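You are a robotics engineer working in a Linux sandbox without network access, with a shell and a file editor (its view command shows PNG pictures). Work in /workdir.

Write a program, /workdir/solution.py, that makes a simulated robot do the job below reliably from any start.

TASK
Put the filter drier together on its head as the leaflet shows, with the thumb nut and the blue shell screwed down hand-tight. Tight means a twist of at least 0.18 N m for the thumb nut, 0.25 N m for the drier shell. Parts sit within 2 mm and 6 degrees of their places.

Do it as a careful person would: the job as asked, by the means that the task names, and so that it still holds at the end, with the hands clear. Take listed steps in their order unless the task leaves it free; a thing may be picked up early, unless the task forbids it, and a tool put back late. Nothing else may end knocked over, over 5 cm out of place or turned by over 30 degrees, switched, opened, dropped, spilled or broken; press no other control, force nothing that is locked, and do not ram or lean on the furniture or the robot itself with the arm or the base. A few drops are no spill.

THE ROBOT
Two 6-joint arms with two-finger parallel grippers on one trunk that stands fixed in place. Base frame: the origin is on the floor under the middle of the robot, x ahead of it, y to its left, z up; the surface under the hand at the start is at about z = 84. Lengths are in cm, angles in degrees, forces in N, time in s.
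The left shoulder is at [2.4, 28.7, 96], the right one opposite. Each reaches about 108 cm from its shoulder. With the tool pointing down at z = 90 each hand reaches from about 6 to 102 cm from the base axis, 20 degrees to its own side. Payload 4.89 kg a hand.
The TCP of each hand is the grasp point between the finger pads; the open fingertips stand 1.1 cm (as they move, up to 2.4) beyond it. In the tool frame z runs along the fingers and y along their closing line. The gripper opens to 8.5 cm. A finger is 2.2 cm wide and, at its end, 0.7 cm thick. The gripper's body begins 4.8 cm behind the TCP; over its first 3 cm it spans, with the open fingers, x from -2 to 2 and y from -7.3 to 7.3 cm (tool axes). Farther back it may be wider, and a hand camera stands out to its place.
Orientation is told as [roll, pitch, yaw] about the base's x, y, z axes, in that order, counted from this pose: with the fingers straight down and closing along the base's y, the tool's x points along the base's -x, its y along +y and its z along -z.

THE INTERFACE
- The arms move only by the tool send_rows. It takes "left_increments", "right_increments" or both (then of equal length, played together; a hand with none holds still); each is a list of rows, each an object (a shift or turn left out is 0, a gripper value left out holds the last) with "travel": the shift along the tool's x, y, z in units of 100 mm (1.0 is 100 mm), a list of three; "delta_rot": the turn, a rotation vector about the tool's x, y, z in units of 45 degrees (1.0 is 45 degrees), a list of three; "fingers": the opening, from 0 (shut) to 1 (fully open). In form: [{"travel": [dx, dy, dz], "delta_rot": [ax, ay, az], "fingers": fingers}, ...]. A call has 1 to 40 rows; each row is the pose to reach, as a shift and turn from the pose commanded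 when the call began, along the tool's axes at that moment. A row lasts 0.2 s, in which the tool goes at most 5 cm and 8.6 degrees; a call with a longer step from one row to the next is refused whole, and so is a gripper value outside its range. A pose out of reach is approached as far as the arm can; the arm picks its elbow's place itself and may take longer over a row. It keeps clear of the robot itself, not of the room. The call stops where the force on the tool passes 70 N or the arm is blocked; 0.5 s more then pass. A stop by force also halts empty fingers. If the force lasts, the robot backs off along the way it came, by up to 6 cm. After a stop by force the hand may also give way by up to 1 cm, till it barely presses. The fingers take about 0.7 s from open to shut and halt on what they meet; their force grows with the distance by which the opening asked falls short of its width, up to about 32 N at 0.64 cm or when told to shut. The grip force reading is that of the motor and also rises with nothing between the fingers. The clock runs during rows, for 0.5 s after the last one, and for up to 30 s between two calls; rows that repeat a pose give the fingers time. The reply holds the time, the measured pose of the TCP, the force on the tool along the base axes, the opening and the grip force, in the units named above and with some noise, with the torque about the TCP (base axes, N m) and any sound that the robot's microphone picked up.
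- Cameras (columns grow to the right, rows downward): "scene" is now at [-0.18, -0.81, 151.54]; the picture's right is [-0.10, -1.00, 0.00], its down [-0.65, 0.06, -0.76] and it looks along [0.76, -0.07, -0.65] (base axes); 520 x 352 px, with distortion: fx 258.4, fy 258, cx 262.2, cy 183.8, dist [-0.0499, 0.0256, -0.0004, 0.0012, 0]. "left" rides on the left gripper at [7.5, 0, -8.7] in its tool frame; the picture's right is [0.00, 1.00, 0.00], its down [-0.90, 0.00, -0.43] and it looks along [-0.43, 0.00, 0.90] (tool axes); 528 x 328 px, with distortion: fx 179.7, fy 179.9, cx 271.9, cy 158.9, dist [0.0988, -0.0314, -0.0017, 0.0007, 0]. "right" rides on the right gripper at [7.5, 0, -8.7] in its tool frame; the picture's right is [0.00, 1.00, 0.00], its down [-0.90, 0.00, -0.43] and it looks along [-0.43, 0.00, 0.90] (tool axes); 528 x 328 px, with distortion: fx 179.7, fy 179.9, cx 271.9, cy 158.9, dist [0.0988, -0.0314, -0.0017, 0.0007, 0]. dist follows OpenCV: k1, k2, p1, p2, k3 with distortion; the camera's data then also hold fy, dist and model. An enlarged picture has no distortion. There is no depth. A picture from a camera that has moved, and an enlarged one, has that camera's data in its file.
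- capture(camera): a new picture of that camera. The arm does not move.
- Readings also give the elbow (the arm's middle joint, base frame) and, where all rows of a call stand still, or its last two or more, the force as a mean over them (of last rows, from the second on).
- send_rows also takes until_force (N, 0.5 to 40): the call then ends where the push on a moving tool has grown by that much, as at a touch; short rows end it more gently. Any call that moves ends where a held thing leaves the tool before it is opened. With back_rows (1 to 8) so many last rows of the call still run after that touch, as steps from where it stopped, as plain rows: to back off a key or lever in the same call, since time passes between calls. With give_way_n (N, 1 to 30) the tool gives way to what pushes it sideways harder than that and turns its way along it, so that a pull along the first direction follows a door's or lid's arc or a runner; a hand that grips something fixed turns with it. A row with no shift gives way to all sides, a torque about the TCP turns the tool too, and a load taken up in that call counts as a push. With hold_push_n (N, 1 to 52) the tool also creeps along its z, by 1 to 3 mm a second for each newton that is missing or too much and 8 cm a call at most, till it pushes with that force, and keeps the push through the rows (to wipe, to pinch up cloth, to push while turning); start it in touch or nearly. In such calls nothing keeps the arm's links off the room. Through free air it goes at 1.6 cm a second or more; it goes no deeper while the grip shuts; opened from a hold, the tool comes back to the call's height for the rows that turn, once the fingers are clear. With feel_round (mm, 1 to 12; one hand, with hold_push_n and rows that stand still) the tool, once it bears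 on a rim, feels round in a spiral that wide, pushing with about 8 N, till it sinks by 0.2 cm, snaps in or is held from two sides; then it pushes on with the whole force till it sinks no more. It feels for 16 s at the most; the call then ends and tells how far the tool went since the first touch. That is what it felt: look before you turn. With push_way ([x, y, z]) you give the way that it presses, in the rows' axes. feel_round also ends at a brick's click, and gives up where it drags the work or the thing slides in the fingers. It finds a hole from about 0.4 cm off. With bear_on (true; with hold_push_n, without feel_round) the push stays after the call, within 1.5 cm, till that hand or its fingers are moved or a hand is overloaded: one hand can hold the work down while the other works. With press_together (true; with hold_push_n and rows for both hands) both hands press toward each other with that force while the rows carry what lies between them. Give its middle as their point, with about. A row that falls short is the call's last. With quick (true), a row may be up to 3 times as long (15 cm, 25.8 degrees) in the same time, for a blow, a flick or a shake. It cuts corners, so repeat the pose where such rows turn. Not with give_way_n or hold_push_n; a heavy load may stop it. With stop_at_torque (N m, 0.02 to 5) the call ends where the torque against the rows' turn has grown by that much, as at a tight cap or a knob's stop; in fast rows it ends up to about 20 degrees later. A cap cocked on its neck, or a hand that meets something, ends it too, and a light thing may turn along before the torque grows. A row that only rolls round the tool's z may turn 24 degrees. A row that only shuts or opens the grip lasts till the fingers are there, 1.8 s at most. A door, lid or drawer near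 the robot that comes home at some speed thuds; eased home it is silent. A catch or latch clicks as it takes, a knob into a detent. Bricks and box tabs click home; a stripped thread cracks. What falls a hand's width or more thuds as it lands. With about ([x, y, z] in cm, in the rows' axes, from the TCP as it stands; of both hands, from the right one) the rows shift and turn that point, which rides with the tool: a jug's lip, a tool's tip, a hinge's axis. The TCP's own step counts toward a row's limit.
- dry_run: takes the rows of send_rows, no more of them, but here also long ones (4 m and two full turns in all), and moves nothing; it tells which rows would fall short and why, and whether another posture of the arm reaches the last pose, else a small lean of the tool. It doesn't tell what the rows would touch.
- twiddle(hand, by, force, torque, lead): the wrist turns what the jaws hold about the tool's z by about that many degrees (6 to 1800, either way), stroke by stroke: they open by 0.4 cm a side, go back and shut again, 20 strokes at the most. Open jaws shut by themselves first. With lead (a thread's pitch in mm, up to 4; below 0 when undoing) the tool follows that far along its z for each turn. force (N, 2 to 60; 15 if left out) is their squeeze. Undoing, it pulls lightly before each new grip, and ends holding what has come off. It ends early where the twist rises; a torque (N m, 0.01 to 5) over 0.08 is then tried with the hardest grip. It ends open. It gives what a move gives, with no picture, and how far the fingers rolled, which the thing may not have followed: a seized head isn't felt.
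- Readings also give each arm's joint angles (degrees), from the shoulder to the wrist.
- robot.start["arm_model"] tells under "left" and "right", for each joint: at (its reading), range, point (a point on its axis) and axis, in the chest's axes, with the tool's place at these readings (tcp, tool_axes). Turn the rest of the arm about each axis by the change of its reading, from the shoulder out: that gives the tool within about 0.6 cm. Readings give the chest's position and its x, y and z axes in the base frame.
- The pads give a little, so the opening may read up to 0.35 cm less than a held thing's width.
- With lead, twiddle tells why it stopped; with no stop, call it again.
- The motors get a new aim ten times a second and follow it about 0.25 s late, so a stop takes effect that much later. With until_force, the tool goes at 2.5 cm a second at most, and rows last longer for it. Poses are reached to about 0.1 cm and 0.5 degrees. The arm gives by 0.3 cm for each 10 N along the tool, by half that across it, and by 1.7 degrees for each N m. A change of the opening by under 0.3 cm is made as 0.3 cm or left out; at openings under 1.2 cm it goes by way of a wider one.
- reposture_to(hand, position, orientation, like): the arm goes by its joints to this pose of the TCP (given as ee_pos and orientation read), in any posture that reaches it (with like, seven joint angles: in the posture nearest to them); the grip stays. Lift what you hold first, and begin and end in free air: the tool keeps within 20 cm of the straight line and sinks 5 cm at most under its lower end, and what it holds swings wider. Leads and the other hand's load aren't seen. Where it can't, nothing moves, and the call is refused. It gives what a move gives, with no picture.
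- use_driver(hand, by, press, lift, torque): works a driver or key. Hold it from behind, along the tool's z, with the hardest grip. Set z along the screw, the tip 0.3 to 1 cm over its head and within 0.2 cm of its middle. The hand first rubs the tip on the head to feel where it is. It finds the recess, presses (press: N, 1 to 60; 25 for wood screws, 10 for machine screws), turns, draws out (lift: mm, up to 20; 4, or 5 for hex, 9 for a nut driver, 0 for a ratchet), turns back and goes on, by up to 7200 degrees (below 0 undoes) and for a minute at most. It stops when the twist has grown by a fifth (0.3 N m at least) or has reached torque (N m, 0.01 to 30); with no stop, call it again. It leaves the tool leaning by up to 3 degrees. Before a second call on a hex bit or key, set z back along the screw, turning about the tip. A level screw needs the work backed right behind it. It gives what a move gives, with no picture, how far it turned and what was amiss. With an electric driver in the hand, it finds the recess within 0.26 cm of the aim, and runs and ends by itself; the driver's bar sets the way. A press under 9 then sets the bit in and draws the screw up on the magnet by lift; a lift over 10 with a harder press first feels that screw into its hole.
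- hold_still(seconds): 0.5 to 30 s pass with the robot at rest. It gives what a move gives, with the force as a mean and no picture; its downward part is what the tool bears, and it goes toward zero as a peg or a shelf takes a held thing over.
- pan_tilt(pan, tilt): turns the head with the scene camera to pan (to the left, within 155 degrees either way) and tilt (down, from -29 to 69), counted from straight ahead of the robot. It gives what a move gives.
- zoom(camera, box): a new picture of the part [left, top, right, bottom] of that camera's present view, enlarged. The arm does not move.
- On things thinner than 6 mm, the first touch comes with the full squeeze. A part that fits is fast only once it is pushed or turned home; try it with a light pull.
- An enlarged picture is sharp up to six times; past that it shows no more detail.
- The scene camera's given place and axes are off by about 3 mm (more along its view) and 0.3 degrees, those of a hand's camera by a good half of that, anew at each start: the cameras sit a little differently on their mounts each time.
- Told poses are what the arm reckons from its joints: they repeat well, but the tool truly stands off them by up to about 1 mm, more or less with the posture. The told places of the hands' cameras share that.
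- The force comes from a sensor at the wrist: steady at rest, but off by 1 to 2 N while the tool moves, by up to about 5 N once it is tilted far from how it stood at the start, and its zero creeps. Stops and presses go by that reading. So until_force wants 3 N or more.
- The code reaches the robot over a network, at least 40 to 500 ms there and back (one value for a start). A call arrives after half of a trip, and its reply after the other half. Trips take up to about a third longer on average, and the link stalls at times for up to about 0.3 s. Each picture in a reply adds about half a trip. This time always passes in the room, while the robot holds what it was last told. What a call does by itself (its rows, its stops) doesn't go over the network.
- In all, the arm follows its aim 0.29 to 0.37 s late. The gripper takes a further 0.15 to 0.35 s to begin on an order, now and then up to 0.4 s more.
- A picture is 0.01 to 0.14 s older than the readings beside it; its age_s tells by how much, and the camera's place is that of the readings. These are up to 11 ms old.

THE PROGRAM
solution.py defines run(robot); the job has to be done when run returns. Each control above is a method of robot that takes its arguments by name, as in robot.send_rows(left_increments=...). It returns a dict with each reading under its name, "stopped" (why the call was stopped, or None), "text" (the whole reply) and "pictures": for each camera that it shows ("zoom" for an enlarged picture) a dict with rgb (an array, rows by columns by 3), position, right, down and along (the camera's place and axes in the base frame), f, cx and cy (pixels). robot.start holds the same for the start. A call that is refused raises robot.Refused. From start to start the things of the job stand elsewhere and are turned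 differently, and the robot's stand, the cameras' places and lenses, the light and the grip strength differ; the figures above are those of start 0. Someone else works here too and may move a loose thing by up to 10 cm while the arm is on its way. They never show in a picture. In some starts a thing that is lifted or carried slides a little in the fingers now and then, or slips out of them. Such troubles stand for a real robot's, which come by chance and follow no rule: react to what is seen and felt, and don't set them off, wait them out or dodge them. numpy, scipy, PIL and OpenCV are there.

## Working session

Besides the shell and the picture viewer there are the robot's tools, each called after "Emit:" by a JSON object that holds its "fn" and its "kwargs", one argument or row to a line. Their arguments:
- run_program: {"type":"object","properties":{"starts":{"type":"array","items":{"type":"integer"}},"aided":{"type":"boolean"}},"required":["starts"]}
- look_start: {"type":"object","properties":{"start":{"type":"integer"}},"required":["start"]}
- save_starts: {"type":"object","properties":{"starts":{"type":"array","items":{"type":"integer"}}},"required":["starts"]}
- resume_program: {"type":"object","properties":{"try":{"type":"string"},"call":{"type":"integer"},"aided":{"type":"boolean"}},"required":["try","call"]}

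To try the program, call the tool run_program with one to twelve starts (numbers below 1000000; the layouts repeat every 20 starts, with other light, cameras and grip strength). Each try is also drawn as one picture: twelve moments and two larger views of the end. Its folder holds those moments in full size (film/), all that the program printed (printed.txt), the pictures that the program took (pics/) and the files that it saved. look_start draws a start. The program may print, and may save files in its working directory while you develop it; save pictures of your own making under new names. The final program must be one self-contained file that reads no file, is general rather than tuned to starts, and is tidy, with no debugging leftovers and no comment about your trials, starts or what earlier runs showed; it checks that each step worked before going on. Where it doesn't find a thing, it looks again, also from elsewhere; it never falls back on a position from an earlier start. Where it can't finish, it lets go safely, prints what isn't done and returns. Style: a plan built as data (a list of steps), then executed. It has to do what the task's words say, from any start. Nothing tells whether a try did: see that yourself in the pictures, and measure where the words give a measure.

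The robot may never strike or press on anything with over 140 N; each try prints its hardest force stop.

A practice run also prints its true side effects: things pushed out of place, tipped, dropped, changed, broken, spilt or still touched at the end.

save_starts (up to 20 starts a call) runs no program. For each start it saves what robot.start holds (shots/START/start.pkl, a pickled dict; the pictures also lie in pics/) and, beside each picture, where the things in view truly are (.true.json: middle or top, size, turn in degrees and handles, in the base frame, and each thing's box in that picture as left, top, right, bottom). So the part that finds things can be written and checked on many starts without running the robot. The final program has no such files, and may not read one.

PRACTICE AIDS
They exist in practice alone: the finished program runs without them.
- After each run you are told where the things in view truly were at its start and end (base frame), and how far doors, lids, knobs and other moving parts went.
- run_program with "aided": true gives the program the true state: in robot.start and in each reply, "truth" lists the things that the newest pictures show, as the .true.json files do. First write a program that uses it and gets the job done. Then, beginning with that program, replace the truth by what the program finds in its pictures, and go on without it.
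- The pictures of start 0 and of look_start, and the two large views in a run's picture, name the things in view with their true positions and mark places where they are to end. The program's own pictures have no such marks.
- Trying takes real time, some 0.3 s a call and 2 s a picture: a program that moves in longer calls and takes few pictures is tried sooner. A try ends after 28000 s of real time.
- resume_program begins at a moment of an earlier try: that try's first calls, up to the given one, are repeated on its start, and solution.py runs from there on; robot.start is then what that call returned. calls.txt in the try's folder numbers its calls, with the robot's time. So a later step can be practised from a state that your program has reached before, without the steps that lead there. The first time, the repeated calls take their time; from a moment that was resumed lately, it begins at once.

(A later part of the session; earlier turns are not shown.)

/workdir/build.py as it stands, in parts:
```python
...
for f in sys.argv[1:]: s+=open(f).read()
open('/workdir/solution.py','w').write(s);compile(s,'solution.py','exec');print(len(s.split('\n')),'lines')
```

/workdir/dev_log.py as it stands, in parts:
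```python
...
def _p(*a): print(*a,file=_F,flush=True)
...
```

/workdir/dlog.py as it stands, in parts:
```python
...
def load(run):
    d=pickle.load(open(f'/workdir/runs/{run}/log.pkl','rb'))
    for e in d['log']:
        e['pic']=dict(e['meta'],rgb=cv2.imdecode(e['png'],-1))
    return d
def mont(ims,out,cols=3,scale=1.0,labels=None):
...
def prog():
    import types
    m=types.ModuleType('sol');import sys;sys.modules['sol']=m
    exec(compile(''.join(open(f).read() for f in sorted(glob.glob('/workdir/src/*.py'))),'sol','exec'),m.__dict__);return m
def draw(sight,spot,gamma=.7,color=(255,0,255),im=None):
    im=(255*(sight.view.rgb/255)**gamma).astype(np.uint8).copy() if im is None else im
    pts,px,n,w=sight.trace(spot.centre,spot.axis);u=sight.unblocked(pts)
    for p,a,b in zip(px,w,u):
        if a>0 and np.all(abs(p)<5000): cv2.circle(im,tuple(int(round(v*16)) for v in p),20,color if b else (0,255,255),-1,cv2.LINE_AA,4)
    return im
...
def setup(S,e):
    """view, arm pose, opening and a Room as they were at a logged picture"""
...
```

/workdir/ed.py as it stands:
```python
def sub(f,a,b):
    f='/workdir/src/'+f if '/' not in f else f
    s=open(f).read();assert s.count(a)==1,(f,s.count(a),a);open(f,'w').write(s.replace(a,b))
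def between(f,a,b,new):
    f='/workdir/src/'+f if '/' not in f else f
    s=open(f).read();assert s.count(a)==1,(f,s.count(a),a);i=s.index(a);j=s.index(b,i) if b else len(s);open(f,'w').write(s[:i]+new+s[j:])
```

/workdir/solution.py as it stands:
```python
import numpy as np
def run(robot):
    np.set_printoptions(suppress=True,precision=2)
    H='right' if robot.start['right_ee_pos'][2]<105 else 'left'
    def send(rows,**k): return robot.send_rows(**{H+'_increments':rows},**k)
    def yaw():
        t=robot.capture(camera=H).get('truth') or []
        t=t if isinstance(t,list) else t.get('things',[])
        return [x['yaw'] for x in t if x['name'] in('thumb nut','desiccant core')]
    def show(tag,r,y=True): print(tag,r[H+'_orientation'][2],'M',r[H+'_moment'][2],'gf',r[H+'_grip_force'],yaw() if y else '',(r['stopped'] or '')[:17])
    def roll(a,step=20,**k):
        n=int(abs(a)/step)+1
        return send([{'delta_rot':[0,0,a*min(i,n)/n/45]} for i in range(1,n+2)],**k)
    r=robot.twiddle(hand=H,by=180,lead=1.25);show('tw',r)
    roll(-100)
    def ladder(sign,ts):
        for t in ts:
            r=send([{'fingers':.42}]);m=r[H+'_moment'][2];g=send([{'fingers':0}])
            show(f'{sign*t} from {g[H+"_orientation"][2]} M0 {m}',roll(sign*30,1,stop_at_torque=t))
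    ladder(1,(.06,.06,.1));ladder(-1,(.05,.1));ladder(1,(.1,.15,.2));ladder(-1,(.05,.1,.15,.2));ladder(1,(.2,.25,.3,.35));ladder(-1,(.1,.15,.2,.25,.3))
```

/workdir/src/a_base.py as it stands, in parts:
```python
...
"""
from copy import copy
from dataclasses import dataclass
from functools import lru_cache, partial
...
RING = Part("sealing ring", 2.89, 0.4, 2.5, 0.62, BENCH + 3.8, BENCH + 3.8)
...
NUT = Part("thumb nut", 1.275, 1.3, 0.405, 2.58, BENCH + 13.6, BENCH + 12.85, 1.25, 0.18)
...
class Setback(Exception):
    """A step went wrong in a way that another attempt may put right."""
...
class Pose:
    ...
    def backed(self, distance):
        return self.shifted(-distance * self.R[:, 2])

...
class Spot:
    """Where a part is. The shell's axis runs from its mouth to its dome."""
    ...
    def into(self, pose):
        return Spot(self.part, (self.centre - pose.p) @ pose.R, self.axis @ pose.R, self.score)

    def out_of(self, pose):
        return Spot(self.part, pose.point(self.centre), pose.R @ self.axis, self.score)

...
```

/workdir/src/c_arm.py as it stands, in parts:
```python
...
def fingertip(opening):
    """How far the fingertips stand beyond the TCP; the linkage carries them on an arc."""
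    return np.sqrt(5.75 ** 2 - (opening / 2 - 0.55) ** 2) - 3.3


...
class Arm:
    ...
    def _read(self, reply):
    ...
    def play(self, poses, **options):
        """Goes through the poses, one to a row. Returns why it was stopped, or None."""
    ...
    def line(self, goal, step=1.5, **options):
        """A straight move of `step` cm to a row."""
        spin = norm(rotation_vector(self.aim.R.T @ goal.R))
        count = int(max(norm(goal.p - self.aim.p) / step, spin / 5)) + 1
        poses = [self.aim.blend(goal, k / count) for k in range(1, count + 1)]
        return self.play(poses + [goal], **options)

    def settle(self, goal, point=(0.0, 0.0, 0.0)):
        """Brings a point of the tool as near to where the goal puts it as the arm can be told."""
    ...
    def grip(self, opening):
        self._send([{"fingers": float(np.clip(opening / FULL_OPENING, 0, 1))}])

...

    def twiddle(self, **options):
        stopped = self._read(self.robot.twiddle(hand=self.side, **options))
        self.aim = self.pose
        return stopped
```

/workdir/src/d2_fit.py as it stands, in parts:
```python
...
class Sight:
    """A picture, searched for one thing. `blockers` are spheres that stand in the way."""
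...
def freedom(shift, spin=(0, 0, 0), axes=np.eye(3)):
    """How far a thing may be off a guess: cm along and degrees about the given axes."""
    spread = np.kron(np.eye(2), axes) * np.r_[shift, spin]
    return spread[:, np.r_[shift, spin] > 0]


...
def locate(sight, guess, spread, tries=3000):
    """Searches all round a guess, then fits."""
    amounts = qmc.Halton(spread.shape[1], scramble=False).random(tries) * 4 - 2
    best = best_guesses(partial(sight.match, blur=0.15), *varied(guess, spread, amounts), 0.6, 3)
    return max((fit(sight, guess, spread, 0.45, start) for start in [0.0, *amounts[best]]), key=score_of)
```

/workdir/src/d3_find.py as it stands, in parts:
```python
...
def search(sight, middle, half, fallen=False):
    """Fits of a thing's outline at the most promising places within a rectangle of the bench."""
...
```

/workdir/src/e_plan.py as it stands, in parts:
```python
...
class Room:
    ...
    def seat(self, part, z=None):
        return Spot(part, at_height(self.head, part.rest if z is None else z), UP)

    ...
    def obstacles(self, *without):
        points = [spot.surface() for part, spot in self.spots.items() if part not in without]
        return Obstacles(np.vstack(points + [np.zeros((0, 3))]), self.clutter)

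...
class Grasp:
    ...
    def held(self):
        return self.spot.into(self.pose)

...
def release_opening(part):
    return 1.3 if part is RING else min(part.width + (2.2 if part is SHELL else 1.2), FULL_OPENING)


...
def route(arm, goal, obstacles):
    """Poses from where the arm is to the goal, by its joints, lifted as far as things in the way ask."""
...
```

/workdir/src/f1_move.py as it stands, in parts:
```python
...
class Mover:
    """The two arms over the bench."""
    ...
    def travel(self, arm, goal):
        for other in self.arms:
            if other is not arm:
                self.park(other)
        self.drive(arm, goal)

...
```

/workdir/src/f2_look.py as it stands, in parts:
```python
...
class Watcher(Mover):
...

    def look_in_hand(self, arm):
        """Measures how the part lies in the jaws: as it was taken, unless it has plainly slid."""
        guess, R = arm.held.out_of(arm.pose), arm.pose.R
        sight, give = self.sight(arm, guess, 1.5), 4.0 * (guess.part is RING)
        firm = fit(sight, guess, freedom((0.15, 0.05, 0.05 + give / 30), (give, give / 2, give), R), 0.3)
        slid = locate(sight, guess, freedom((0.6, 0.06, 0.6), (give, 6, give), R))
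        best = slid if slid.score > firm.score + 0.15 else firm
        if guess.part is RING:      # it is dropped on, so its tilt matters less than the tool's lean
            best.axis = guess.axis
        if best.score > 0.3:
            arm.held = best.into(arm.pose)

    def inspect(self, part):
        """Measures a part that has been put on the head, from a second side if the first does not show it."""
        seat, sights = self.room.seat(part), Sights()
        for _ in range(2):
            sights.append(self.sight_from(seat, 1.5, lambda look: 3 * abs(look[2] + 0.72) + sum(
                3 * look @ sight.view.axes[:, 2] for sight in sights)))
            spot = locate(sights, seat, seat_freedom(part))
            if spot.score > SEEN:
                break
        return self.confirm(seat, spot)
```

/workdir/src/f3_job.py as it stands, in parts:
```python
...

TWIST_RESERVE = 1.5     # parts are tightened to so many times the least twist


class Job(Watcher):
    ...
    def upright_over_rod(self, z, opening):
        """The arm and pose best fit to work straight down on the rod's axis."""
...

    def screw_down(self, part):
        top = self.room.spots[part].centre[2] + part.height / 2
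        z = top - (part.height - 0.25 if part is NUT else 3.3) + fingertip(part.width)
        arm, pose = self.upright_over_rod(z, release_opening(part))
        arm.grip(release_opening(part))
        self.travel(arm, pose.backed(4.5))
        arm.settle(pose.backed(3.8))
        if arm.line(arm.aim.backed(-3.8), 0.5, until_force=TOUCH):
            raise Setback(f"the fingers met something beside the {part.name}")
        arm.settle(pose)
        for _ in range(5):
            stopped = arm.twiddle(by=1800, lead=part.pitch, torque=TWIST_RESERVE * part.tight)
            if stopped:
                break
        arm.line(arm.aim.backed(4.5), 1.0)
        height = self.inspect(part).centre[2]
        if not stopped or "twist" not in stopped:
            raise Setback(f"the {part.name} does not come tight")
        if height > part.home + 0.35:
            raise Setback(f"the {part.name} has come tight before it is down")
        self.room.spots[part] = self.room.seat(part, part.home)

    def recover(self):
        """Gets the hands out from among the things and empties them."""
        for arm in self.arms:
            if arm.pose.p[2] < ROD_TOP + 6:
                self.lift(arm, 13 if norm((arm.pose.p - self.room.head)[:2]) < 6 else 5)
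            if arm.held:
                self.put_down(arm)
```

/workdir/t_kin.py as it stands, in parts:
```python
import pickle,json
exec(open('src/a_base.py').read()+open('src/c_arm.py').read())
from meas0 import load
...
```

Emit:
{"fn": "resume_program", "kwargs": {
  "try": "018_start16",
  "call": 210,
  "aided": true
}}

```text
start 16: the program ran to its end; ended at 658 s after 87 calls; force stops 0; side effects: fd nut is still touched; picture: runs/020_start16/film.png
truly, at the start (base frame, cm): sealing ring middle [71.0, 16.0, 85.7], turned -90.0 degrees; strainer middle [87.9, 15.1, 84.6], turned 1.0 degrees; desiccant core middle [71.8, 8.3, 87.0], turned -76.0 degrees; thumb nut middle [69.1, -7.7, 84.7], turned -50.0 degrees; drier shell middle [63.4, 2.9, 86.9], turned 79.0 degrees; vice jaw middle [61.0, 41.0, 91.0], slid to 0.0 (shut 0.0, open 8.0); vice screw bar middle [53.5, 41.0, 88.6], turned to 0.0 degrees (shut 0.0, open 200.0)
truly, at the end (base frame, cm): sealing ring middle [80.0, 1.9, 87.8], turned -51.0 degrees; strainer middle [80.0, 2.0, 89.6], turned -7.0 degrees; desiccant core middle [80.1, 2.0, 93.2], turned -76.0 degrees; thumb nut middle [80.0, 2.0, 96.9], turned 8.0 degrees; drier shell middle [63.4, 2.9, 86.9], turned 79.0 degrees; leaflet middle [112.8, 12.7, 97.3], turned -96.0 degrees; left carton flap middle [96.3, -37.5, 108.1], turned to 100.0 degrees (shut 0.0, open 190.0); vice jaw middle [61.0, 41.0, 91.0], slid to 0.0 (shut 0.0, open 8.0)
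truly, parts that move: vice jaw slides from 0 (shut) to 80 (open) mm: 0 at the start, 0 to 0 on the way, 0 at the end; vice screw bar turns from 0 (shut) to 200 (open) degrees: 0 at the start, 0 to 0 on the way, 0 at the end; left carton flap turns from 0 (shut) to 190 (open) degrees: 100 at the start, 100 to 100 on the way, 100 at the end; back carton flap turns from 0 (shut) to 190 (open) degrees: 104 at the start, 104 to 104 on the way, 104 at the end; front carton flap turns from 0 (shut) to 190 (open) degrees: 98 at the start, 98 to 98 on the way, 98 at the end
tw -169.5 M 0.01 gf 0.1 [-75.0, 4.0] 
0.06 from -69.7 M0 -0.02 -85.1 M -0.05 gf 35.0 [-75.0, -11.0] stopped in row 18
0.06 from -85.1 M0 -0.01 -86.9 M -0.1 gf 34.9 [-75.0, -13.0] stopped in row 3 
0.1 from -86.8 M0 -0.01 -88.0 M -0.12 gf 35.6 [-75.0, -14.0] stopped in row 3 
-0.05 from -87.5 M0 -0.01 -87.0 M 0.11 gf 35.1 [-75.0, -13.0] stopped in row 2 
-0.1 from -87.2 M0 -0.01 -57.6 M -0.03 gf 34.9 [-75.0, 17.0] 
0.1 from -57.5 M0 -0.01 -87.1 M -0.07 gf 34.8 [-75.0, -13.0] stopped in row 32
0.15 from -87.0 M0 0.0 -89.5 M -0.09 gf 34.8 [-75.0, -15.0] stopped in row 4 
0.2 from -88.9 M0 0.0 -94.5 M -0.11 gf 34.7 [-76.0, -18.0] stopped in row 7 
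-0.05 from -94.4 M0 0.0 -93.7 M 0.24 gf 34.5 [-76.0, -17.0] stopped in row 2 
-0.1 from -94.3 M0 -0.01 -93.7 M 0.2 gf 35.2 [-76.0, -16.0] stopped in row 3 
-0.15 from -94.3 M0 -0.01 -93.7 M 0.2 gf 34.8 [-76.0, -16.0] stopped in row 3 
-0.2 from -94.3 M0 0.0 -64.0 M -0.02 gf 34.8 [-76.0, 14.0] 
0.2 from -64.0 M0 0.0 -94.0 M 0.1 gf 34.6 [-76.0, -16.0] 
0.25 from -94.0 M0 0.0 -95.9 M -0.05 gf 34.9 [-76.0, -18.0] stopped in row 3 
0.3 from -95.9 M0 0.0 -99.6 M -0.18 gf 34.5 [-76.0, -20.0] stopped in row 5 
0.35 from -99.5 M0 0.0 -101.2 M -0.16 gf 34.4 [-76.0, -20.0] stopped in row 4 
-0.1 from -100.8 M0 0.0 -100.4 M 0.12 gf 34.8 [-76.0, -20.0] stopped in row 2 
-0.15 from -100.7 M0 0.0 -99.6 M 0.23 gf 34.3 [-76.0, -20.0] stopped in row 3 
-0.2 from -100.1 M0 -0.01 -98.7 M 0.28 gf 34.7 [-76.0, -20.0] stopped in row 3 
-0.25 from -99.3 M0 0.01 -96.9 M 0.22 gf 34.7 [-76.0, -20.0] stopped in row 4 
-0.3 from -97.4 M0 0.0 -67.5 M -0.02 gf 34.5 [-76.0, 8.0]
```

```bash
cd /workdir && python3 - <<'EOF'
s=open('solution.py').read()
s=s[:s.index("    r=robot.twiddle")]+'''    r=robot.twiddle(hand=H,by=165,lead=1.25);show('tw',r)
    roll(-100)
    def ladder(sign,ts,step=1,a=30):
        for t in ts:
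            r=send([{'fingers':.42}]);m=r[H+'_moment'][2];o=r[H+'_orientation'][2]
            if abs(o)>40: roll(o)
            g=send([{'fingers':0}])
            show(f'{sign*t} step {step} from {g[H+"_orientation"][2]} M0 {m}',roll(sign*a,step,stop_at_torque=t))
    ladder(1,(.1,.15,.18,.21,.24,.27));ladder(1,(.24,.27,.3),3,45);ladder(1,(.24,.27,.3),8,60);ladder(-1,(.12,.15,.18,.21))
    send([{'fingers':.42}]);send([{'travel':[0,0,-.03]}]);print('higher')
    ladder(1,(.18,.21,.24,.27,.3),2,40)
'''
open('solution.py','w').write(s)
EOF
```

```text
(no output)
```

Emit:
{"fn": "resume_program", "kwargs": {
  "try": "018_start13",
  "call": 219,
  "aided": true
}}

```text
start 13: the program ran to its end; ended at 724 s after 97 calls; force stops 0; side effects: fd nut is still touched; picture: runs/021_start13/film.png
truly, at the start (base frame, cm): sealing ring middle [56.0, 16.0, 85.7], turned -90.0 degrees; strainer middle [64.4, 17.7, 84.6], turned 164.0 degrees; desiccant core middle [49.9, 23.7, 87.0], turned 69.0 degrees; thumb nut middle [75.2, -0.5, 84.7], turned 15.0 degrees; drier shell middle [59.9, -12.9, 86.9], turned -19.0 degrees; vice jaw middle [46.0, 41.0, 91.0], slid to 0.0 (shut 0.0, open 8.0); vice screw bar middle [38.5, 41.0, 88.6], turned to 0.0 degrees (shut 0.0, open 200.0)
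truly, at the end (base frame, cm): sealing ring middle [65.0, 2.0, 87.8], turned -86.0 degrees; strainer middle [65.0, 2.0, 89.6], turned -171.0 degrees; desiccant core middle [65.1, 2.0, 93.2], turned 51.0 degrees; thumb nut middle [65.0, 2.0, 96.8], turned 29.0 degrees; drier shell middle [59.9, -12.9, 86.9], turned -19.0 degrees; vice jaw middle [46.0, 41.0, 91.0], slid to 0.0 (shut 0.0, open 8.0); leaflet middle [97.5, -1.8, 97.3], turned -96.0 degrees; vice screw bar middle [38.5, 41.0, 88.6], turned to 0.0 degrees (shut 0.0, open 200.0); left carton flap middle [81.3, -37.5, 108.1], turned to 100.0 degrees (shut 0.0, open 190.0)
truly, parts that move: vice jaw slides from 0 (shut) to 80 (open) mm: 0 at the start, 0 to 0 on the way, 0 at the end; vice screw bar turns from 0 (shut) to 200 (open) degrees: 0 at the start, 0 to 0 on the way, 0 at the end; left carton flap turns from 0 (shut) to 190 (open) degrees: 100 at the start, 100 to 100 on the way, 100 at the end
tw -114.0 M 0.02 gf 0.0 [54.0, 53.0] 
0.1 step 1 from -14.0 M0 0.02 -27.5 M 0.05 gf 25.9 [54.0, 40.0] stopped in row 15
0.15 step 1 from -27.5 M0 0.06 -41.8 M 0.04 gf 25.9 [54.0, 36.0] stopped in row 16
0.18 step 1 from 0.3 M0 0.02 -0.1 M -0.07 gf 26.1 [54.0, 35.0] stopped in row 3 
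0.21 step 1 from 0.0 M0 0.04 -1.6 M -0.02 gf 26.1 [54.0, 34.0] stopped in row 3 
0.24 step 1 from -1.0 M0 0.05 -1.8 M -0.06 gf 25.7 [54.0, 34.0] stopped in row 3 
0.27 step 1 from -1.7 M0 0.03 -31.4 M 0.22 gf 25.6 [53.0, 33.0] 
0.24 step 3 from -32.0 M0 0.02 -49.1 M -0.04 gf 26.3 [53.0, 32.0] stopped in row 7 
0.27 step 3 from 0.0 M0 0.03 -45.0 M 0.17 gf 26.2 [53.0, 32.0] 
0.3 step 3 from -0.1 M0 0.04 -44.7 M 0.17 gf 26.2 [52.0, 31.0] 
0.24 step 8 from 0.2 M0 0.03 -59.5 M 0.09 gf 25.9 [52.0, 31.0] 
0.27 step 8 from -0.1 M0 0.02 -60.0 M 0.12 gf 26.1 [52.0, 30.0] 
0.3 step 8 from 0.0 M0 0.04 -59.8 M 0.12 gf 26.0 [52.0, 30.0] 
-0.12 step 1 from 0.2 M0 0.02 0.5 M 0.12 gf 25.2 [52.0, 30.0] stopped in row 2 
-0.15 step 1 from 0.4 M0 0.02 0.8 M 0.12 gf 25.6 [52.0, 30.0] stopped in row 3 
-0.18 step 1 from 0.8 M0 0.03 1.6 M 0.17 gf 25.9 [52.0, 30.0] stopped in row 3 
-0.21 step 1 from 1.0 M0 0.03 1.7 M 0.17 gf 26.3 [52.0, 30.0] stopped in row 3 
higher
0.18 step 2 from 1.2 M0 0.0 -2.3 M -0.12 gf 26.0 [52.0, 30.0] stopped in row 3 
0.21 step 2 from -1.6 M0 0.03 -4.3 M -0.09 gf 25.2 [52.0, 30.0] stopped in row 3 
0.24 step 2 from -3.9 M0 0.03 -8.0 M -0.06 gf 25.8 [52.0, 30.0] stopped in row 3 
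0.27 step 2 from -7.9 M0 0.02 -47.4 M 0.16 gf 26.0 [52.0, 29.0] 
0.3 step 2 from -0.3 M0 0.01 -40.2 M 0.13 gf 26.0 [51.0, 29.0]
```

```bash
cd /workdir && python3 - <<'EOF'
s=open('solution.py').read()
s=s[:s.index("    r=robot.twiddle")]+'''    for by,force,t in ((400,15,.27),(120,60,.27),(120,60,.225),(120,60,.225),(120,60,.21),(60,60,.225),(120,25,.225)):
        r=robot.twiddle(hand=H,by=by,force=force,torque=t,lead=1.25);print(by,force,t,r['time'],r['stopped'],r['fingers rolled'],r['strokes'],r[H+'_ee_pos'],yaw())
    print(r['text'][-300:]);print(r.keys())
'''
open('solution.py','w').write(s)
EOF
```

```text
(no output)
```

Emit:
{"fn": "resume_program", "kwargs": {
  "try": "018_start13",
  "call": 219,
  "aided": true
}}

```text
start 13: the program ran to its end; ended at 759 s after 14 calls; force stops 0; side effects: none; picture: runs/022_start13/film.png
truly, at the start (base frame, cm): sealing ring middle [56.0, 16.0, 85.7], turned -90.0 degrees; strainer middle [64.4, 17.7, 84.6], turned 164.0 degrees; desiccant core middle [49.9, 23.7, 87.0], turned 69.0 degrees; thumb nut middle [75.2, -0.5, 84.7], turned 15.0 degrees; drier shell middle [59.9, -12.9, 86.9], turned -19.0 degrees; vice jaw middle [46.0, 41.0, 91.0], slid to 0.0 (shut 0.0, open 8.0); vice screw bar middle [38.5, 41.0, 88.6], turned to 0.0 degrees (shut 0.0, open 200.0)
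truly, at the end (base frame, cm): sealing ring middle [65.0, 2.0, 87.8], turned -86.0 degrees; strainer middle [65.0, 2.0, 89.6], turned -171.0 degrees; desiccant core middle [65.1, 2.0, 93.2], turned 52.0 degrees; thumb nut middle [65.0, 2.0, 96.8], turned 23.0 degrees; drier shell middle [59.9, -12.9, 86.9], turned -19.0 degrees; vice jaw middle [46.0, 41.0, 91.0], slid to 0.0 (shut 0.0, open 8.0); leaflet middle [97.5, -1.8, 97.3], turned -96.0 degrees; vice screw bar middle [38.5, 41.0, 88.6], turned to 0.0 degrees (shut 0.0, open 200.0); left carton flap middle [81.3, -37.5, 108.1], turned to 100.0 degrees (shut 0.0, open 190.0)
truly, parts that move: vice jaw slides from 0 (shut) to 80 (open) mm: 0 at the start, 0 to 0 on the way, 0 at the end; vice screw bar turns from 0 (shut) to 200 (open) degrees: 0 at the start, 0 to 0 on the way, 0 at the end; left carton flap turns from 0 (shut) to 190 (open) degrees: 100 at the start, 100 to 100 on the way, 100 at the end
400 15 0.27 606.5 it turns too hard, or the strokes slip, at about 0.23 N m 320.0 7 [65.06, 2.08, 98.93] [53.0, 31.0]
120 60 0.27 642.9 None 120.0 4 [65.04, 1.99, 98.93] [53.0, 31.0]
120 60 0.225 657.4 the twist at the wrist rose to the torque asked for 1.0 2 [65.03, 2.0, 98.93] [53.0, 30.0]
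120 60 0.225 684.9 None 120.0 3 [65.03, 2.0, 98.89] [53.0, 30.0]
120 60 0.21 723.6 None 120.0 4 [65.01, 2.08, 98.83] [52.0, 29.0]
60 60 0.225 741.3 the twist at the wrist rose to the torque asked for 42.0 2 [65.0, 2.07, 98.69] [52.0, 28.0]
120 25 0.225 758.9 None 120.0 2 [65.0, 2.06, 98.65] [52.0, 23.0]
ht_opening: 3.84
right_grip_force: 0.1
right_joint angles: [26.2, 34.5, 0.0, 67.6, 102.0, 89.9, 124.7]
right_elbow: [27.31, -30.68, 131.0]
chest position: [0.02, -0.02, 96.02]
chest axes: [[1.0, 0.0, 0.0], [0.0, 1.0, 0.0], [0.0, 0.0, 1.0]]
head pan, tilt: [1.8, 46.0]
fingers rolled: 120.0
strokes: 2
dict_keys(['stopped', 'text', 'time', 'left_ee_pos', 'left_orientation', 'left_wrist_force', 'left_mean force', 'left_moment', 'left_opening', 'left_grip_force', 'left_joint angles', 'left_elbow', 'right_ee_pos', 'right_orientation', 'right_wrist_force', 'right_mean force', 'right_moment', 'right_opening', 'right_grip_force', 'right_joint angles', 'right_elbow', 'chest position', 'chest axes', 'head pan, tilt', 'fingers rolled', 'strokes', 'truth', 'pictures'])
```

View /workdir/runs/018_start13/film/04_151s.png

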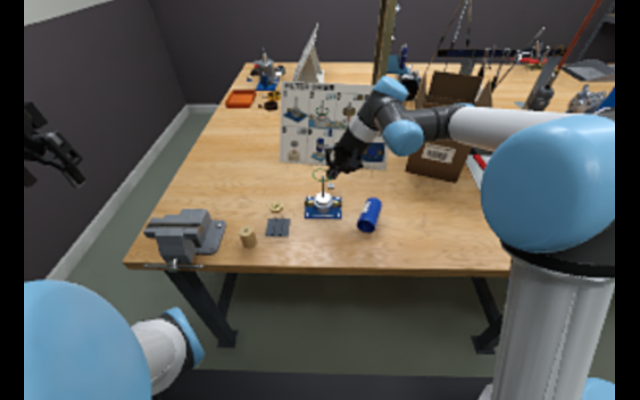

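```bash
cd /workdir && cat > t_a.py <<'EOF'
from dlog import *
S=prog();d=load('018_start13');ims=[];lab=[]
for e in d['log']:
    if 'look_in_hand' in e['tag'] and 'ring' in e['tag']:
        v,pose,room,bl=setup(S,e);held=e['arms'][e['cam']][3];sp=S.Spot(S.RING,held[1],held[2]).out_of(pose)
        s=S.Sight(v,S.RING,bl(S.RING));ims.append(draw(s,sp));lab.append(e['n']);t=e['truth']['sealing ring']
        print(e['n'],'prior held',held[1],held[2],'true in tool',(np.array(t['centre'])+[-.06,.18,0]-pose.p)@pose.R,t['tilt'],pose.p,pose.R[:,2],pose.R[:,0],t['size'],t['foot_top_z'])
mont(ims,'a.png',2,1,lab)
EOF
python3 t_a.py; grep -h "look_in_hand.*open 0\.\|sink.*end 89.55\|inspect ring" runs/018_*/detail.txt | cut -c1-150
```

```text
60 prior held [0.   2.28 3.01] [ 0.    0.47 -0.88] true in tool [0.04 2.49 2.88] 6 [55.99 12.73 91.27] [-0.    0.47 -0.88] [-1. -0. -0.] [5.8, 5.8, 0.4] [89.4, 90.5]
62 prior held [0.26 2.34 2.3 ] [ 0.    0.47 -0.88] true in tool [0.05 2.52 2.79] 6 [ 65.28  -0.96 101.07] [ 0.    0.47 -0.88] [-1.  0.  0.] [5.8, 5.8, 0.4] [99.2, 100.4]
70 prior held [0.26 2.34 2.3 ] [ 0.    0.47 -0.88] true in tool [0.06 2.59 2.67] 9 [ 65.19  -0.96 101.04] [ 0.    0.47 -0.88] [-1.  0.  0.] [5.8, 5.8, 0.4] [99.1, 100.6]
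79 prior held [0.34 2.36 2.1 ] [ 0.    0.47 -0.88] true in tool [0.11 2.51 2.68] 9 [ 65.34  -0.9  100.78] [ 0.    0.47 -0.88] [-1.  0.  0.] [5.8, 5.8, 0.4] [98.9, 100.4]
59-60 t=113 look_in_hand r: [55.72 15.87 90.34] tilt 0 az -180 sc 0.78 | err [-0.28 -0.23  0.44] tilt 6 yaw -89.0 open 0.65
61-62 t=117 look_in_hand r: [ 65.03   2.19 100.15] tilt 0 az -45 sc 0.79 | err [-0.27 -0.21  0.35] tilt 6 yaw -89.0 open 0.65
64-68 t=129 sink r: False z 90.51 end 89.55 xy [-0.04  0.04] F [-0.4  0.2 -0.8] M [-0.08  0.01  0.03]
69-70 t=132 look_in_hand r: [ 64.86   2.11 100.3 ] tilt 0 az -45 sc 0.77 | err [-0.34 -0.29  0.4 ] tilt 9 yaw -89.0 open 0.65
73-77 t=145 sink r: False z 90.69 end 89.55 xy [ 0.1  -0.02] F [0.4 0.3 0.3] M [-0.13 -0.01  0.02]
78-79 t=148 look_in_hand r: [ 65.01   2.15 100.1 ] tilt 0 az -45 sc 0.78 | err [-0.29 -0.25  0.5 ] tilt 9 yaw -89.0 open 0.65
81-84 t=159 sink r: False z 90.77 end 89.55 xy [ 0.05 -0.01] F [ 0.4 -0.3 -0.7] M [-0.12  0.02  0.03]
99-101 t=208 inspect ring: [64.99  2.04 88.29] tilt 12 az 164 sc 0.86 | err [-0.01  0.04 -0.11] tilt 13 yaw -86.0
110-113 t=238 inspect ring: [64.97  2.21 87.72] tilt 0 az 84 sc 0.60 | err [-0.03  0.21 -0.08] tilt 0 yaw -86.0
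57-58 t=111 look_in_hand r: [65.98 16.46 89.58] tilt 0 az 14 sc 0.89 | err [ 0.08 -0.04 -0.12] tilt 1 yaw -91.0 open 0.67
59-60 t=115 look_in_hand r: [ 75.15   1.95 100.1 ] tilt 0 az 150 sc 0.88 | err [ 0.15 -0.05 -0.1 ] tilt 1 yaw -90.0 open 0.67
61-64 t=126 sink r: True z 89.39 end 89.55 xy [ 0.06 -0.02] F [-0.4  0.3 -0.2] M [-0.12 -0.02  0.08]
66-69 t=135 inspect ring: [75.16  1.89 87.68] tilt 1 az -9 sc 0.58 | err [ 0.16 -0.01 -0.12] tilt 0 yaw -90.0
59-60 t=106 look_in_hand r: [60.89  5.   89.62] tilt 0 az 26 sc 0.86 | err [-0.01 -0.1  -0.18] tilt 3 yaw -89.0 open 0.67
61-62 t=110 look_in_hand r: [ 70.    -8.1  100.12] tilt 0 az -165 sc 0.84 | err [ 0.    0.   -0.18] tilt 3 yaw -74.0 open 0.67
65-68 t=123 sink r: True z 89.44 end 89.55 xy [0.03 0.06] F [0.1 0.  0.4] M [0.02 0.15 0.08]
70-73 t=132 inspect ring: [70.   -8.08 88.24] tilt 12 az 114 sc 0.83 | err [ 0.   -0.08 -0.26] tilt 12 yaw -74.0
81-84 t=154 inspect ring: [70.   -8.09 88.15] tilt 9 az 81 sc 0.83 | err [ 0.   -0.09 -0.25] tilt 9 yaw -73.0
92-95 t=175 inspect ring: [69.98 -8.19 87.7 ] tilt 0 az -14 sc 0.59 | err [-0.02 -0.09 -0.1 ] tilt 0 yaw -74.0
58-59 t=106 look_in_hand l: [70.87 16.05 89.78] tilt 0 az 48 sc 0.87 | err [-0.03  0.05 -0.02] tilt 3 yaw -92.0 open 0.65
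60-61 t=110 look_in_hand l: [ 79.96   2.01 100.13] tilt 0 az 135 sc 0.86 | err [-0.04  0.01 -0.07] tilt 3 yaw -77.0 open 0.65
64-67 t=123 sink l: True z 89.46 end 89.55 xy [-0.07 -0.06] F [-0.5  0.2  0. ] M [0.11 0.08 0.01]
69-72 t=132 inspect ring: [79.98  1.93 88.34] tilt 15 az -104 sc 0.89 | err [-0.02  0.03 -0.26] tilt 15 yaw -74.0
78-81 t=152 inspect ring: [79.93  1.96 87.74] tilt 1 az 46 sc 0.68 | err [-0.07  0.06 -0.06] tilt 0 yaw -51.0
58-59 t=103 look_in_hand r: [55.32  1.12 89.68] tilt 0 az 180 sc 0.80 | err [ 0.02  0.02 -0.02] tilt 1 yaw -94.0 open 0.69
60-61 t=107 look_in_hand r: [ 64.97 -13.05 100.04] tilt 0 az -135 sc 0.81 | err [ 0.07 -0.05 -0.06] tilt 1 yaw -49.0 open 0.69
63-66 t=118 sink r: True z 89.36 end 89.55 xy [-0.02  0.03] F [-0.1 -0.2  0.6] M [-0.01  0.3  -0.11]
68-71 t=126 inspect ring: [ 64.91 -13.    87.67] tilt 1 az 85 sc 0.49 | err [ 0.01  0.   -0.13] tilt 0 yaw -45.0
59-60 t=122 look_in_hand l: [55.85 20.82 89.95] tilt 0 az -45 sc 0.87 | err [-0.05 -0.18  0.05] tilt 8 yaw -85.0 open 0.68
61-62 t=126 look_in_hand l: [ 65.     7.03 100.12] tilt 0 az -180 sc 0.85 | err [-0.2  -0.07  0.02] tilt 8 yaw -130.0 open 0.68
64-67 t=139 sink l: True z 89.55 end 89.55 xy [ 0.03 -0.02] F [-0.3  1.   4.3] M [-0.01  0.06 -0.04]
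69-72 t=150 inspect ring: [65.07  6.92 88.14] tilt 11 az 109 sc 0.79 | err [ 0.07 -0.08 -0.26] tilt 13 yaw -131.0
80-83 t=176 inspect ring: [64.99  6.99 87.7 ] tilt 2 az 13 sc 0.72 | err [-0.01 -0.01 -0.1 ] tilt 0 yaw -132.0
58-59 t=111 look_in_hand r: [60.95  1.05 89.77] tilt 0 az 45 sc 0.89 | err [-0.05  0.05  0.07] tilt 1 yaw -90.0 open 0.65
60-61 t=115 look_in_hand r: [ 69.99 -12.91 100.07] tilt 0 az 90 sc 0.86 | err [-0.01 -0.01  0.07] tilt 1 yaw -90.0 open 0.65
64-67 t=129 sink r: True z 89.43 end 89.55 xy [0.07 0.01] F [ 0.5  0.2 -0.3] M [ 0.04 -0.08  0.01]
69-72 t=138 inspect ring: [ 70.06 -12.96  87.72] tilt 2 az 22 sc 0.67 | err [ 0.06  0.04 -0.08] tilt 0 yaw -87.0
59-60 t=111 look_in_hand r: [66.01 10.88 89.71] tilt 0 az 179 sc 0.88 | err [ 0.01 -0.02 -0.19] tilt 4 yaw -90.0 open 0.68
61-62 t=116 look_in_hand r: [ 74.98  -3.11 100.06] tilt 0 az 132 sc 0.88 | err [ 0.08 -0.01 -0.14] tilt 3 yaw -75.0 open 0.68
64-67 t=128 sink r: True z 89.45 end 89.55 xy [ 0.01 -0.04] F [ 0.5 -0.9  0.1] M [-0.05  0.21  0.12]
69-74 t=144 inspect ring: [74.93 -3.13 87.77] tilt 2 az 128 sc 0.70 | err [-0.07 -0.13 -0.03] tilt 0 yaw -70.0
57-58 t=104 look_in_hand r: [51.07 20.83 89.52] tilt 0 az -120 sc 0.87 | err [ 0.07 -0.07 -0.08] tilt 1 yaw -90.0 open 0.69
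59-60 t=108 look_in_hand r: [60.09  7.07 99.71] tilt 0 az 124 sc 0.82 | err [ 0.09  0.17 -0.29] tilt 5 yaw -90.0 open 0.69
62-65 t=120 sink r: True z 89.35 end 89.55 xy [ 0.05 -0.05] F [-0.2  0.  -0.6] M [ 0.07  0.04 -0.06]
67-70 t=129 inspect ring: [60.06  6.86 87.77] tilt 0 az 86 sc 0.69 | err [ 0.06 -0.14 -0.03] tilt 0 yaw -90.0
```

View /workdir/v/a.png

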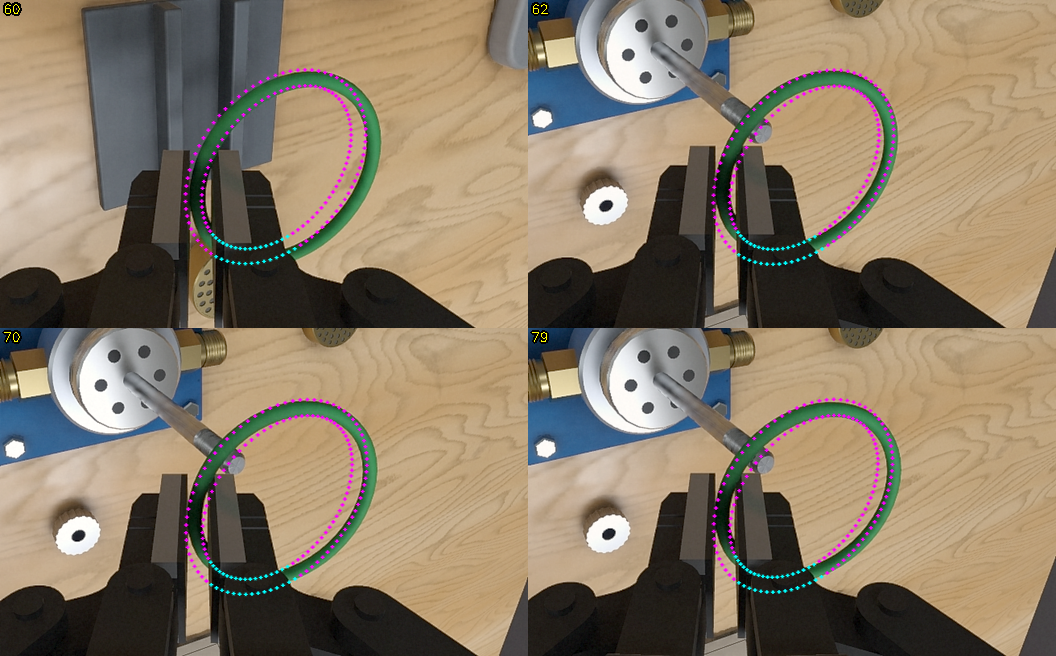

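```bash
cd /workdir && for r in 16 18 3; do echo "== $r"; grep -v "pick_out\|: done" runs/018_start$r/detail.txt | grep -B4 -A5 '!!' | cut -c1-170; done; echo; grep -v "pick_out\|: done" runs/018_start5/detail.txt | grep -A8 '!!' | cut -c1-170
```

```text
== 16
78-81 t=152 inspect ring: [79.93  1.96 87.74] tilt 1 az 46 sc 0.68 | err [-0.07  0.06 -0.06] tilt 0 yaw -51.0
81-89 t=158 find strainer: [87.91 15.23 84.6 ] tilt 0 az 0 sc 0.82 | err [0.01 0.13 0.  ] tilt 0 yaw 1.0
89-89 t=158 plan_grasp strainer: left tilt 20 cost 0.7
91-92 t=171 look_at l strainer: [87.81 15.14 84.6 ] tilt 0 az 0 sc 0.90 | err [-0.09  0.04 -0.  ] tilt 0 yaw 1.0
89-101 t=187 pick_up strainer !! the fingers did not get a hold on the strainer
102-110 t=194 find strainer: [92.29 19.38 84.6 ] tilt 0 az 0 sc 0.77 | err [-0.01  0.08  0.  ] tilt 0 yaw -3.0
110-115 t=213 measure_freely strainer: [92.22 19.31 84.6 ] tilt 0 az 0 sc 0.77 | err [-0.08  0.01  0.  ] tilt 0 yaw -3.0
115-115 t=213 plan_grasp strainer: left tilt 20 cost 0.7
117-118 t=222 look_at l strainer: [92.15 19.33 84.6 ] tilt 0 az 0 sc 0.81 | err [-0.15  0.03 -0.  ] tilt 0 yaw -3.0
126-127 t=236 look_in_hand l: [92.14 19.31 88.59] tilt 0 az -58 sc 0.77 | err [-0.16  0.01 -0.01] tilt 0 yaw -3.0 open 4.24
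== 18
145-148 t=307 inspect core: [64.95  7.02 93.2 ] tilt 0 az -161 sc 0.71 | err [-0.05  0.02  0.  ] tilt 0 yaw 157.0
148-156 t=312 find nut: [71.21 17.56 84.66] tilt 0 az 0 sc 0.85 | err [ 0.01  0.06 -0.04] tilt 0 yaw 138.0
156-156 t=312 plan_grasp nut: left tilt 0 cost 0.0
158-159 t=326 look_at l nut: [71.24 17.52 84.66] tilt 0 az 0 sc 0.80 | err [ 0.04  0.02 -0.04] tilt 0 yaw 138.0
156-168 t=343 pick_up nut !! the fingers did not get a hold on the thumb nut
169-177 t=351 find nut: [72.4  27.35 84.66] tilt 0 az 0 sc 0.81 | err [ 0.    0.15 -0.04] tilt 0 yaw 133.0
177-183 t=374 measure_freely nut: [72.4  27.24 84.66] tilt 0 az 0 sc 0.84 | err [-0.    0.04 -0.04] tilt 0 yaw 133.0
183-183 t=374 plan_grasp nut: left tilt 0 cost 0.0
185-186 t=384 look_at l nut: [72.36 27.22 84.66] tilt 0 az 0 sc 0.79 | err [-0.04  0.02 -0.04] tilt 0 yaw 133.0
194-195 t=399 look_in_hand l: [72.34 27.19 88.63] tilt 0 az 45 sc 0.69 | err [-0.06 -0.01  0.03] tilt 0 yaw 133.0 open 2.6
== 3
100-103 t=199 sink r: True z 91.02 end 91.17 xy [0.   0.03] F [-0.6  0.5  1. ] M [-0.12  0.14 -0.04]
105-108 t=208 inspect strainer: [74.97 -3.1  89.59] tilt 0 az -9 sc 0.86 | err [-0.03 -0.1  -0.01] tilt 0 yaw 68.0
108-116 t=213 find core: [80.59  6.94 87.  ] tilt 0 az 0 sc 0.78 | err [-0.01 -0.06  0.  ] tilt 0 yaw -126.0
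116-116 t=213 plan_grasp core: left tilt 0 cost 0.0
118-119 t=228 look_at l core !! the desiccant core is not where it was seen
120-128 t=235 find core: [85.17  4.37 87.01] tilt 0 az 0 sc 0.76 | err [-0.03 -0.13  0.01] tilt 0 yaw -127.0
128-133 t=254 measure_freely core: [85.19  4.38 87.  ] tilt 0 az 0 sc 0.87 | err [-0.01 -0.12  0.  ] tilt 0 yaw -127.0
133-133 t=254 plan_grasp core: left tilt 0 cost 0.0
135-136 t=264 look_at l core: [85.15  4.43 87.  ] tilt 0 az 0 sc 0.69 | err [-0.05 -0.07  0.  ] tilt 0 yaw -127.0
144-145 t=278 look_in_hand l: [85.11  4.45 90.93] tilt 0 az 102 sc 0.80 | err [ 0.01 -0.05  0.03] tilt 0 yaw -127.0 open 4.21

104-125 t=226 put_on core !! the desiccant core slipped out of the fingers
126-134 t=233 find core: [53.24 -2.56 87.  ] tilt 0 az 0 sc 0.74 | err [-0.06 -0.16  0.  ] tilt 0 yaw 27.0
134-139 t=254 measure_freely core: [53.38 -2.6  86.99] tilt 0 az 0 sc 0.80 | err [ 0.08 -0.2  -0.01] tilt 0 yaw 27.0
139-139 t=254 plan_grasp core: left tilt 0 cost 0.0
143-144 t=271 look_at l core: [53.25 -2.48 86.99] tilt 0 az 0 sc 0.71 | err [-0.05 -0.08 -0.01] tilt 0 yaw 27.0
152-153 t=285 look_in_hand l: [53.21 -2.51 90.89] tilt 0 az -56 sc 0.83 | err [-0.09 -0.01 -0.11] tilt 0 yaw 27.0 open 4.12
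154-155 t=289 look_in_hand l: [ 59.96   6.82 102.9 ] tilt 0 az 120 sc 0.81 | err [-0.04 -0.08 -0.1 ] tilt 0 yaw 42.0 open 4.12
158-161 t=301 sink l: True z 93.13 end 93.20 xy [-0.   -0.02] F [-0.3  0.9  2.7] M [-0.13  0.11  0.01]
163-166 t=308 inspect core: [59.93  6.91 93.28] tilt 0 az 6 sc 0.76 | err [-0.07  0.01  0.08] tilt 0 yaw 41.0
--
211-254 t=633 put_on shell !! the drier shell slipped out of the fingers
254-262 t=638 find shell: [59.99  6.91 94.02] tilt 0 az -11 sc 0.81 | err [-0.01 -0.09  0.02] tilt 0 yaw -154.0
262-264 t=645 inspect shell: [60.06  6.84 93.77] tilt 1 az -56 sc 0.78 | err [ 0.06 -0.16 -0.23] tilt 0 yaw -154.0
      [274 t=727] twiddle:  fingers rolled: 1040.0 strokes: 7
      [275 t=751] twiddle: the twist at the wrist rose to the torque asked for fingers rolled: 37.0 strokes: 2
276-279 t=756 inspect shell: [60.06  6.87 93.27] tilt 1 az -46 sc 0.73 | err [ 0.06 -0.13 -0.13] tilt 0 yaw -153.0
calls 280 cpu 66
```

```bash
cd /workdir && cat > /tmp/e.py <<'EOF'
import sys; sys.path.insert(0,'/workdir')
from ed import *
between('f2_look.py','    def look_in_hand(self, arm):','    def inspect(','''    def look_in_hand(self, arm):
        """Measures how a rigid part lies in the jaws: as it was taken, unless it has plainly slid."""
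        guess, R = arm.held.out_of(arm.pose), arm.pose.R
        if guess.part is RING:
            return
        sight = self.sight(arm, guess, 1.5)
        firm = fit(sight, guess, freedom((0.15, 0.05, 0.05), axes=R), 0.3)
        slid = locate(sight, guess, freedom((0.6, 0.06, 0.6), (0, 6, 0), R))
        best = slid if slid.score > firm.score + 0.15 else firm
        if best.score > 0.3:
            arm.held = best.into(arm.pose)

''')
between('c_arm.py','    def twiddle(self, **options):',None,'''    def twiddle(self, torque, **options):
        """Turns what stands between the jaws. Returns the twist that ended it, or 0."""
        stopped = self._read(self.robot.twiddle(hand=self.side, torque=torque, **options)) or ""
        self.aim = self.pose
        if "torque asked for" in stopped:
            return torque
        if told := re.search(r"([\\d.]+) N m", stopped):
            return float(told[1])
        if stopped:
            raise Setback(f"the turning was stopped: {stopped}")
        return 0.0
''')
sub('a_base.py','from copy import copy\n','import re\nfrom copy import copy\n')
sub('f3_job.py','''TWIST_RESERVE = 1.5     # parts are tightened to so many times the least twist
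''','''# Twists to go for, in parts of the least that is tight; the lower ones are for fingers that slip.
TWISTS = (1.5, 1.2, 1.2, 1.1, 1.1, 1.1, 1.05, 1.05)
''')
between('f3_job.py','    def screw_down(self, part):','    def recover(','''    def turn_home(self, arm, part):
        """Runs a part down its thread and tightens it. Returns the greatest twist felt."""
        left, twist = (self.room.spots[part].centre[2] - part.home + 0.15) * 3600 / part.pitch, 0.0
        while left > 20 and not twist:
            twist = arm.twiddle(TWISTS[0] * part.tight, by=min(left, 1800), lead=part.pitch)
            left -= max(arm.reply["fingers rolled"], 100)
        for share in TWISTS[1:]:
            if twist < share * part.tight:
                twist = max(twist, arm.twiddle(share * part.tight, by=60, force=60, lead=part.pitch))
        return twist

    def screw_down(self, part):
        top = self.room.spots[part].centre[2] + part.height / 2
        z = top - (part.height - 0.25 if part is NUT else 3.3) + fingertip(part.width)
        arm, pose = self.upright_over_rod(z, release_opening(part))
        arm.grip(release_opening(part))
        self.travel(arm, pose.backed(4.5))
        arm.settle(pose.backed(3.8))
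        if arm.line(arm.aim.backed(-3.8), 0.5, until_force=TOUCH):
            raise Setback(f"the fingers met something beside the {part.name}")
        arm.settle(pose)
        twist = self.turn_home(arm, part)
        arm.line(arm.aim.backed(4.5), 1.0)
        if self.inspect(part).centre[2] > part.home + 0.35:
            raise Setback(f"the {part.name} is not down on its seat")
        if twist < TWISTS[-1] * part.tight:
            raise Setback(f"the {part.name} does not come tight")
        self.room.spots[part] = self.room.seat(part, part.home)
        print(f"The {part.name} is down and has borne {twist:.2f} N m.")

''')
EOF
python3 /tmp/e.py && cat > x_drop.py <<'EOF'

# dev experiment: lets every part fall once, somewhere on its way
_drive=Mover.drive;_dropped=set();_rng=None
def _drive2(self,arm,goal):
    global _rng
    _rng=_rng or np.random.default_rng(int(abs(self.robot.start['right_ee_pos'][0]*1000+self.robot.start['pictures']['scene']['position'][2]*777)))
    if arm.held and arm.held.part not in _dropped and arm.held.part.name.split()[-1] in _DROP:
        _dropped.add(arm.held.part);poses=route(arm,goal,self.room.obstacles());k=int(_rng.uniform(.1,.9)*len(poses))+1
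        arm.play(poses[:k]);sp=arm.held.out_of(arm.pose);_p('== DROP',sp.part.name,sp.centre,sp.axis,'head',self.room.head)
        w=arm.held.part.width;arm.grip(min(w+.8,8.5));arm.grip(0)
    _drive(self,arm,goal)
Mover.drive=_drive2
_DROP=('ring','strainer','core','nut','shell')
EOF
python3 build.py dev_log.py x_drop.py
```

```text
1785 lines
```

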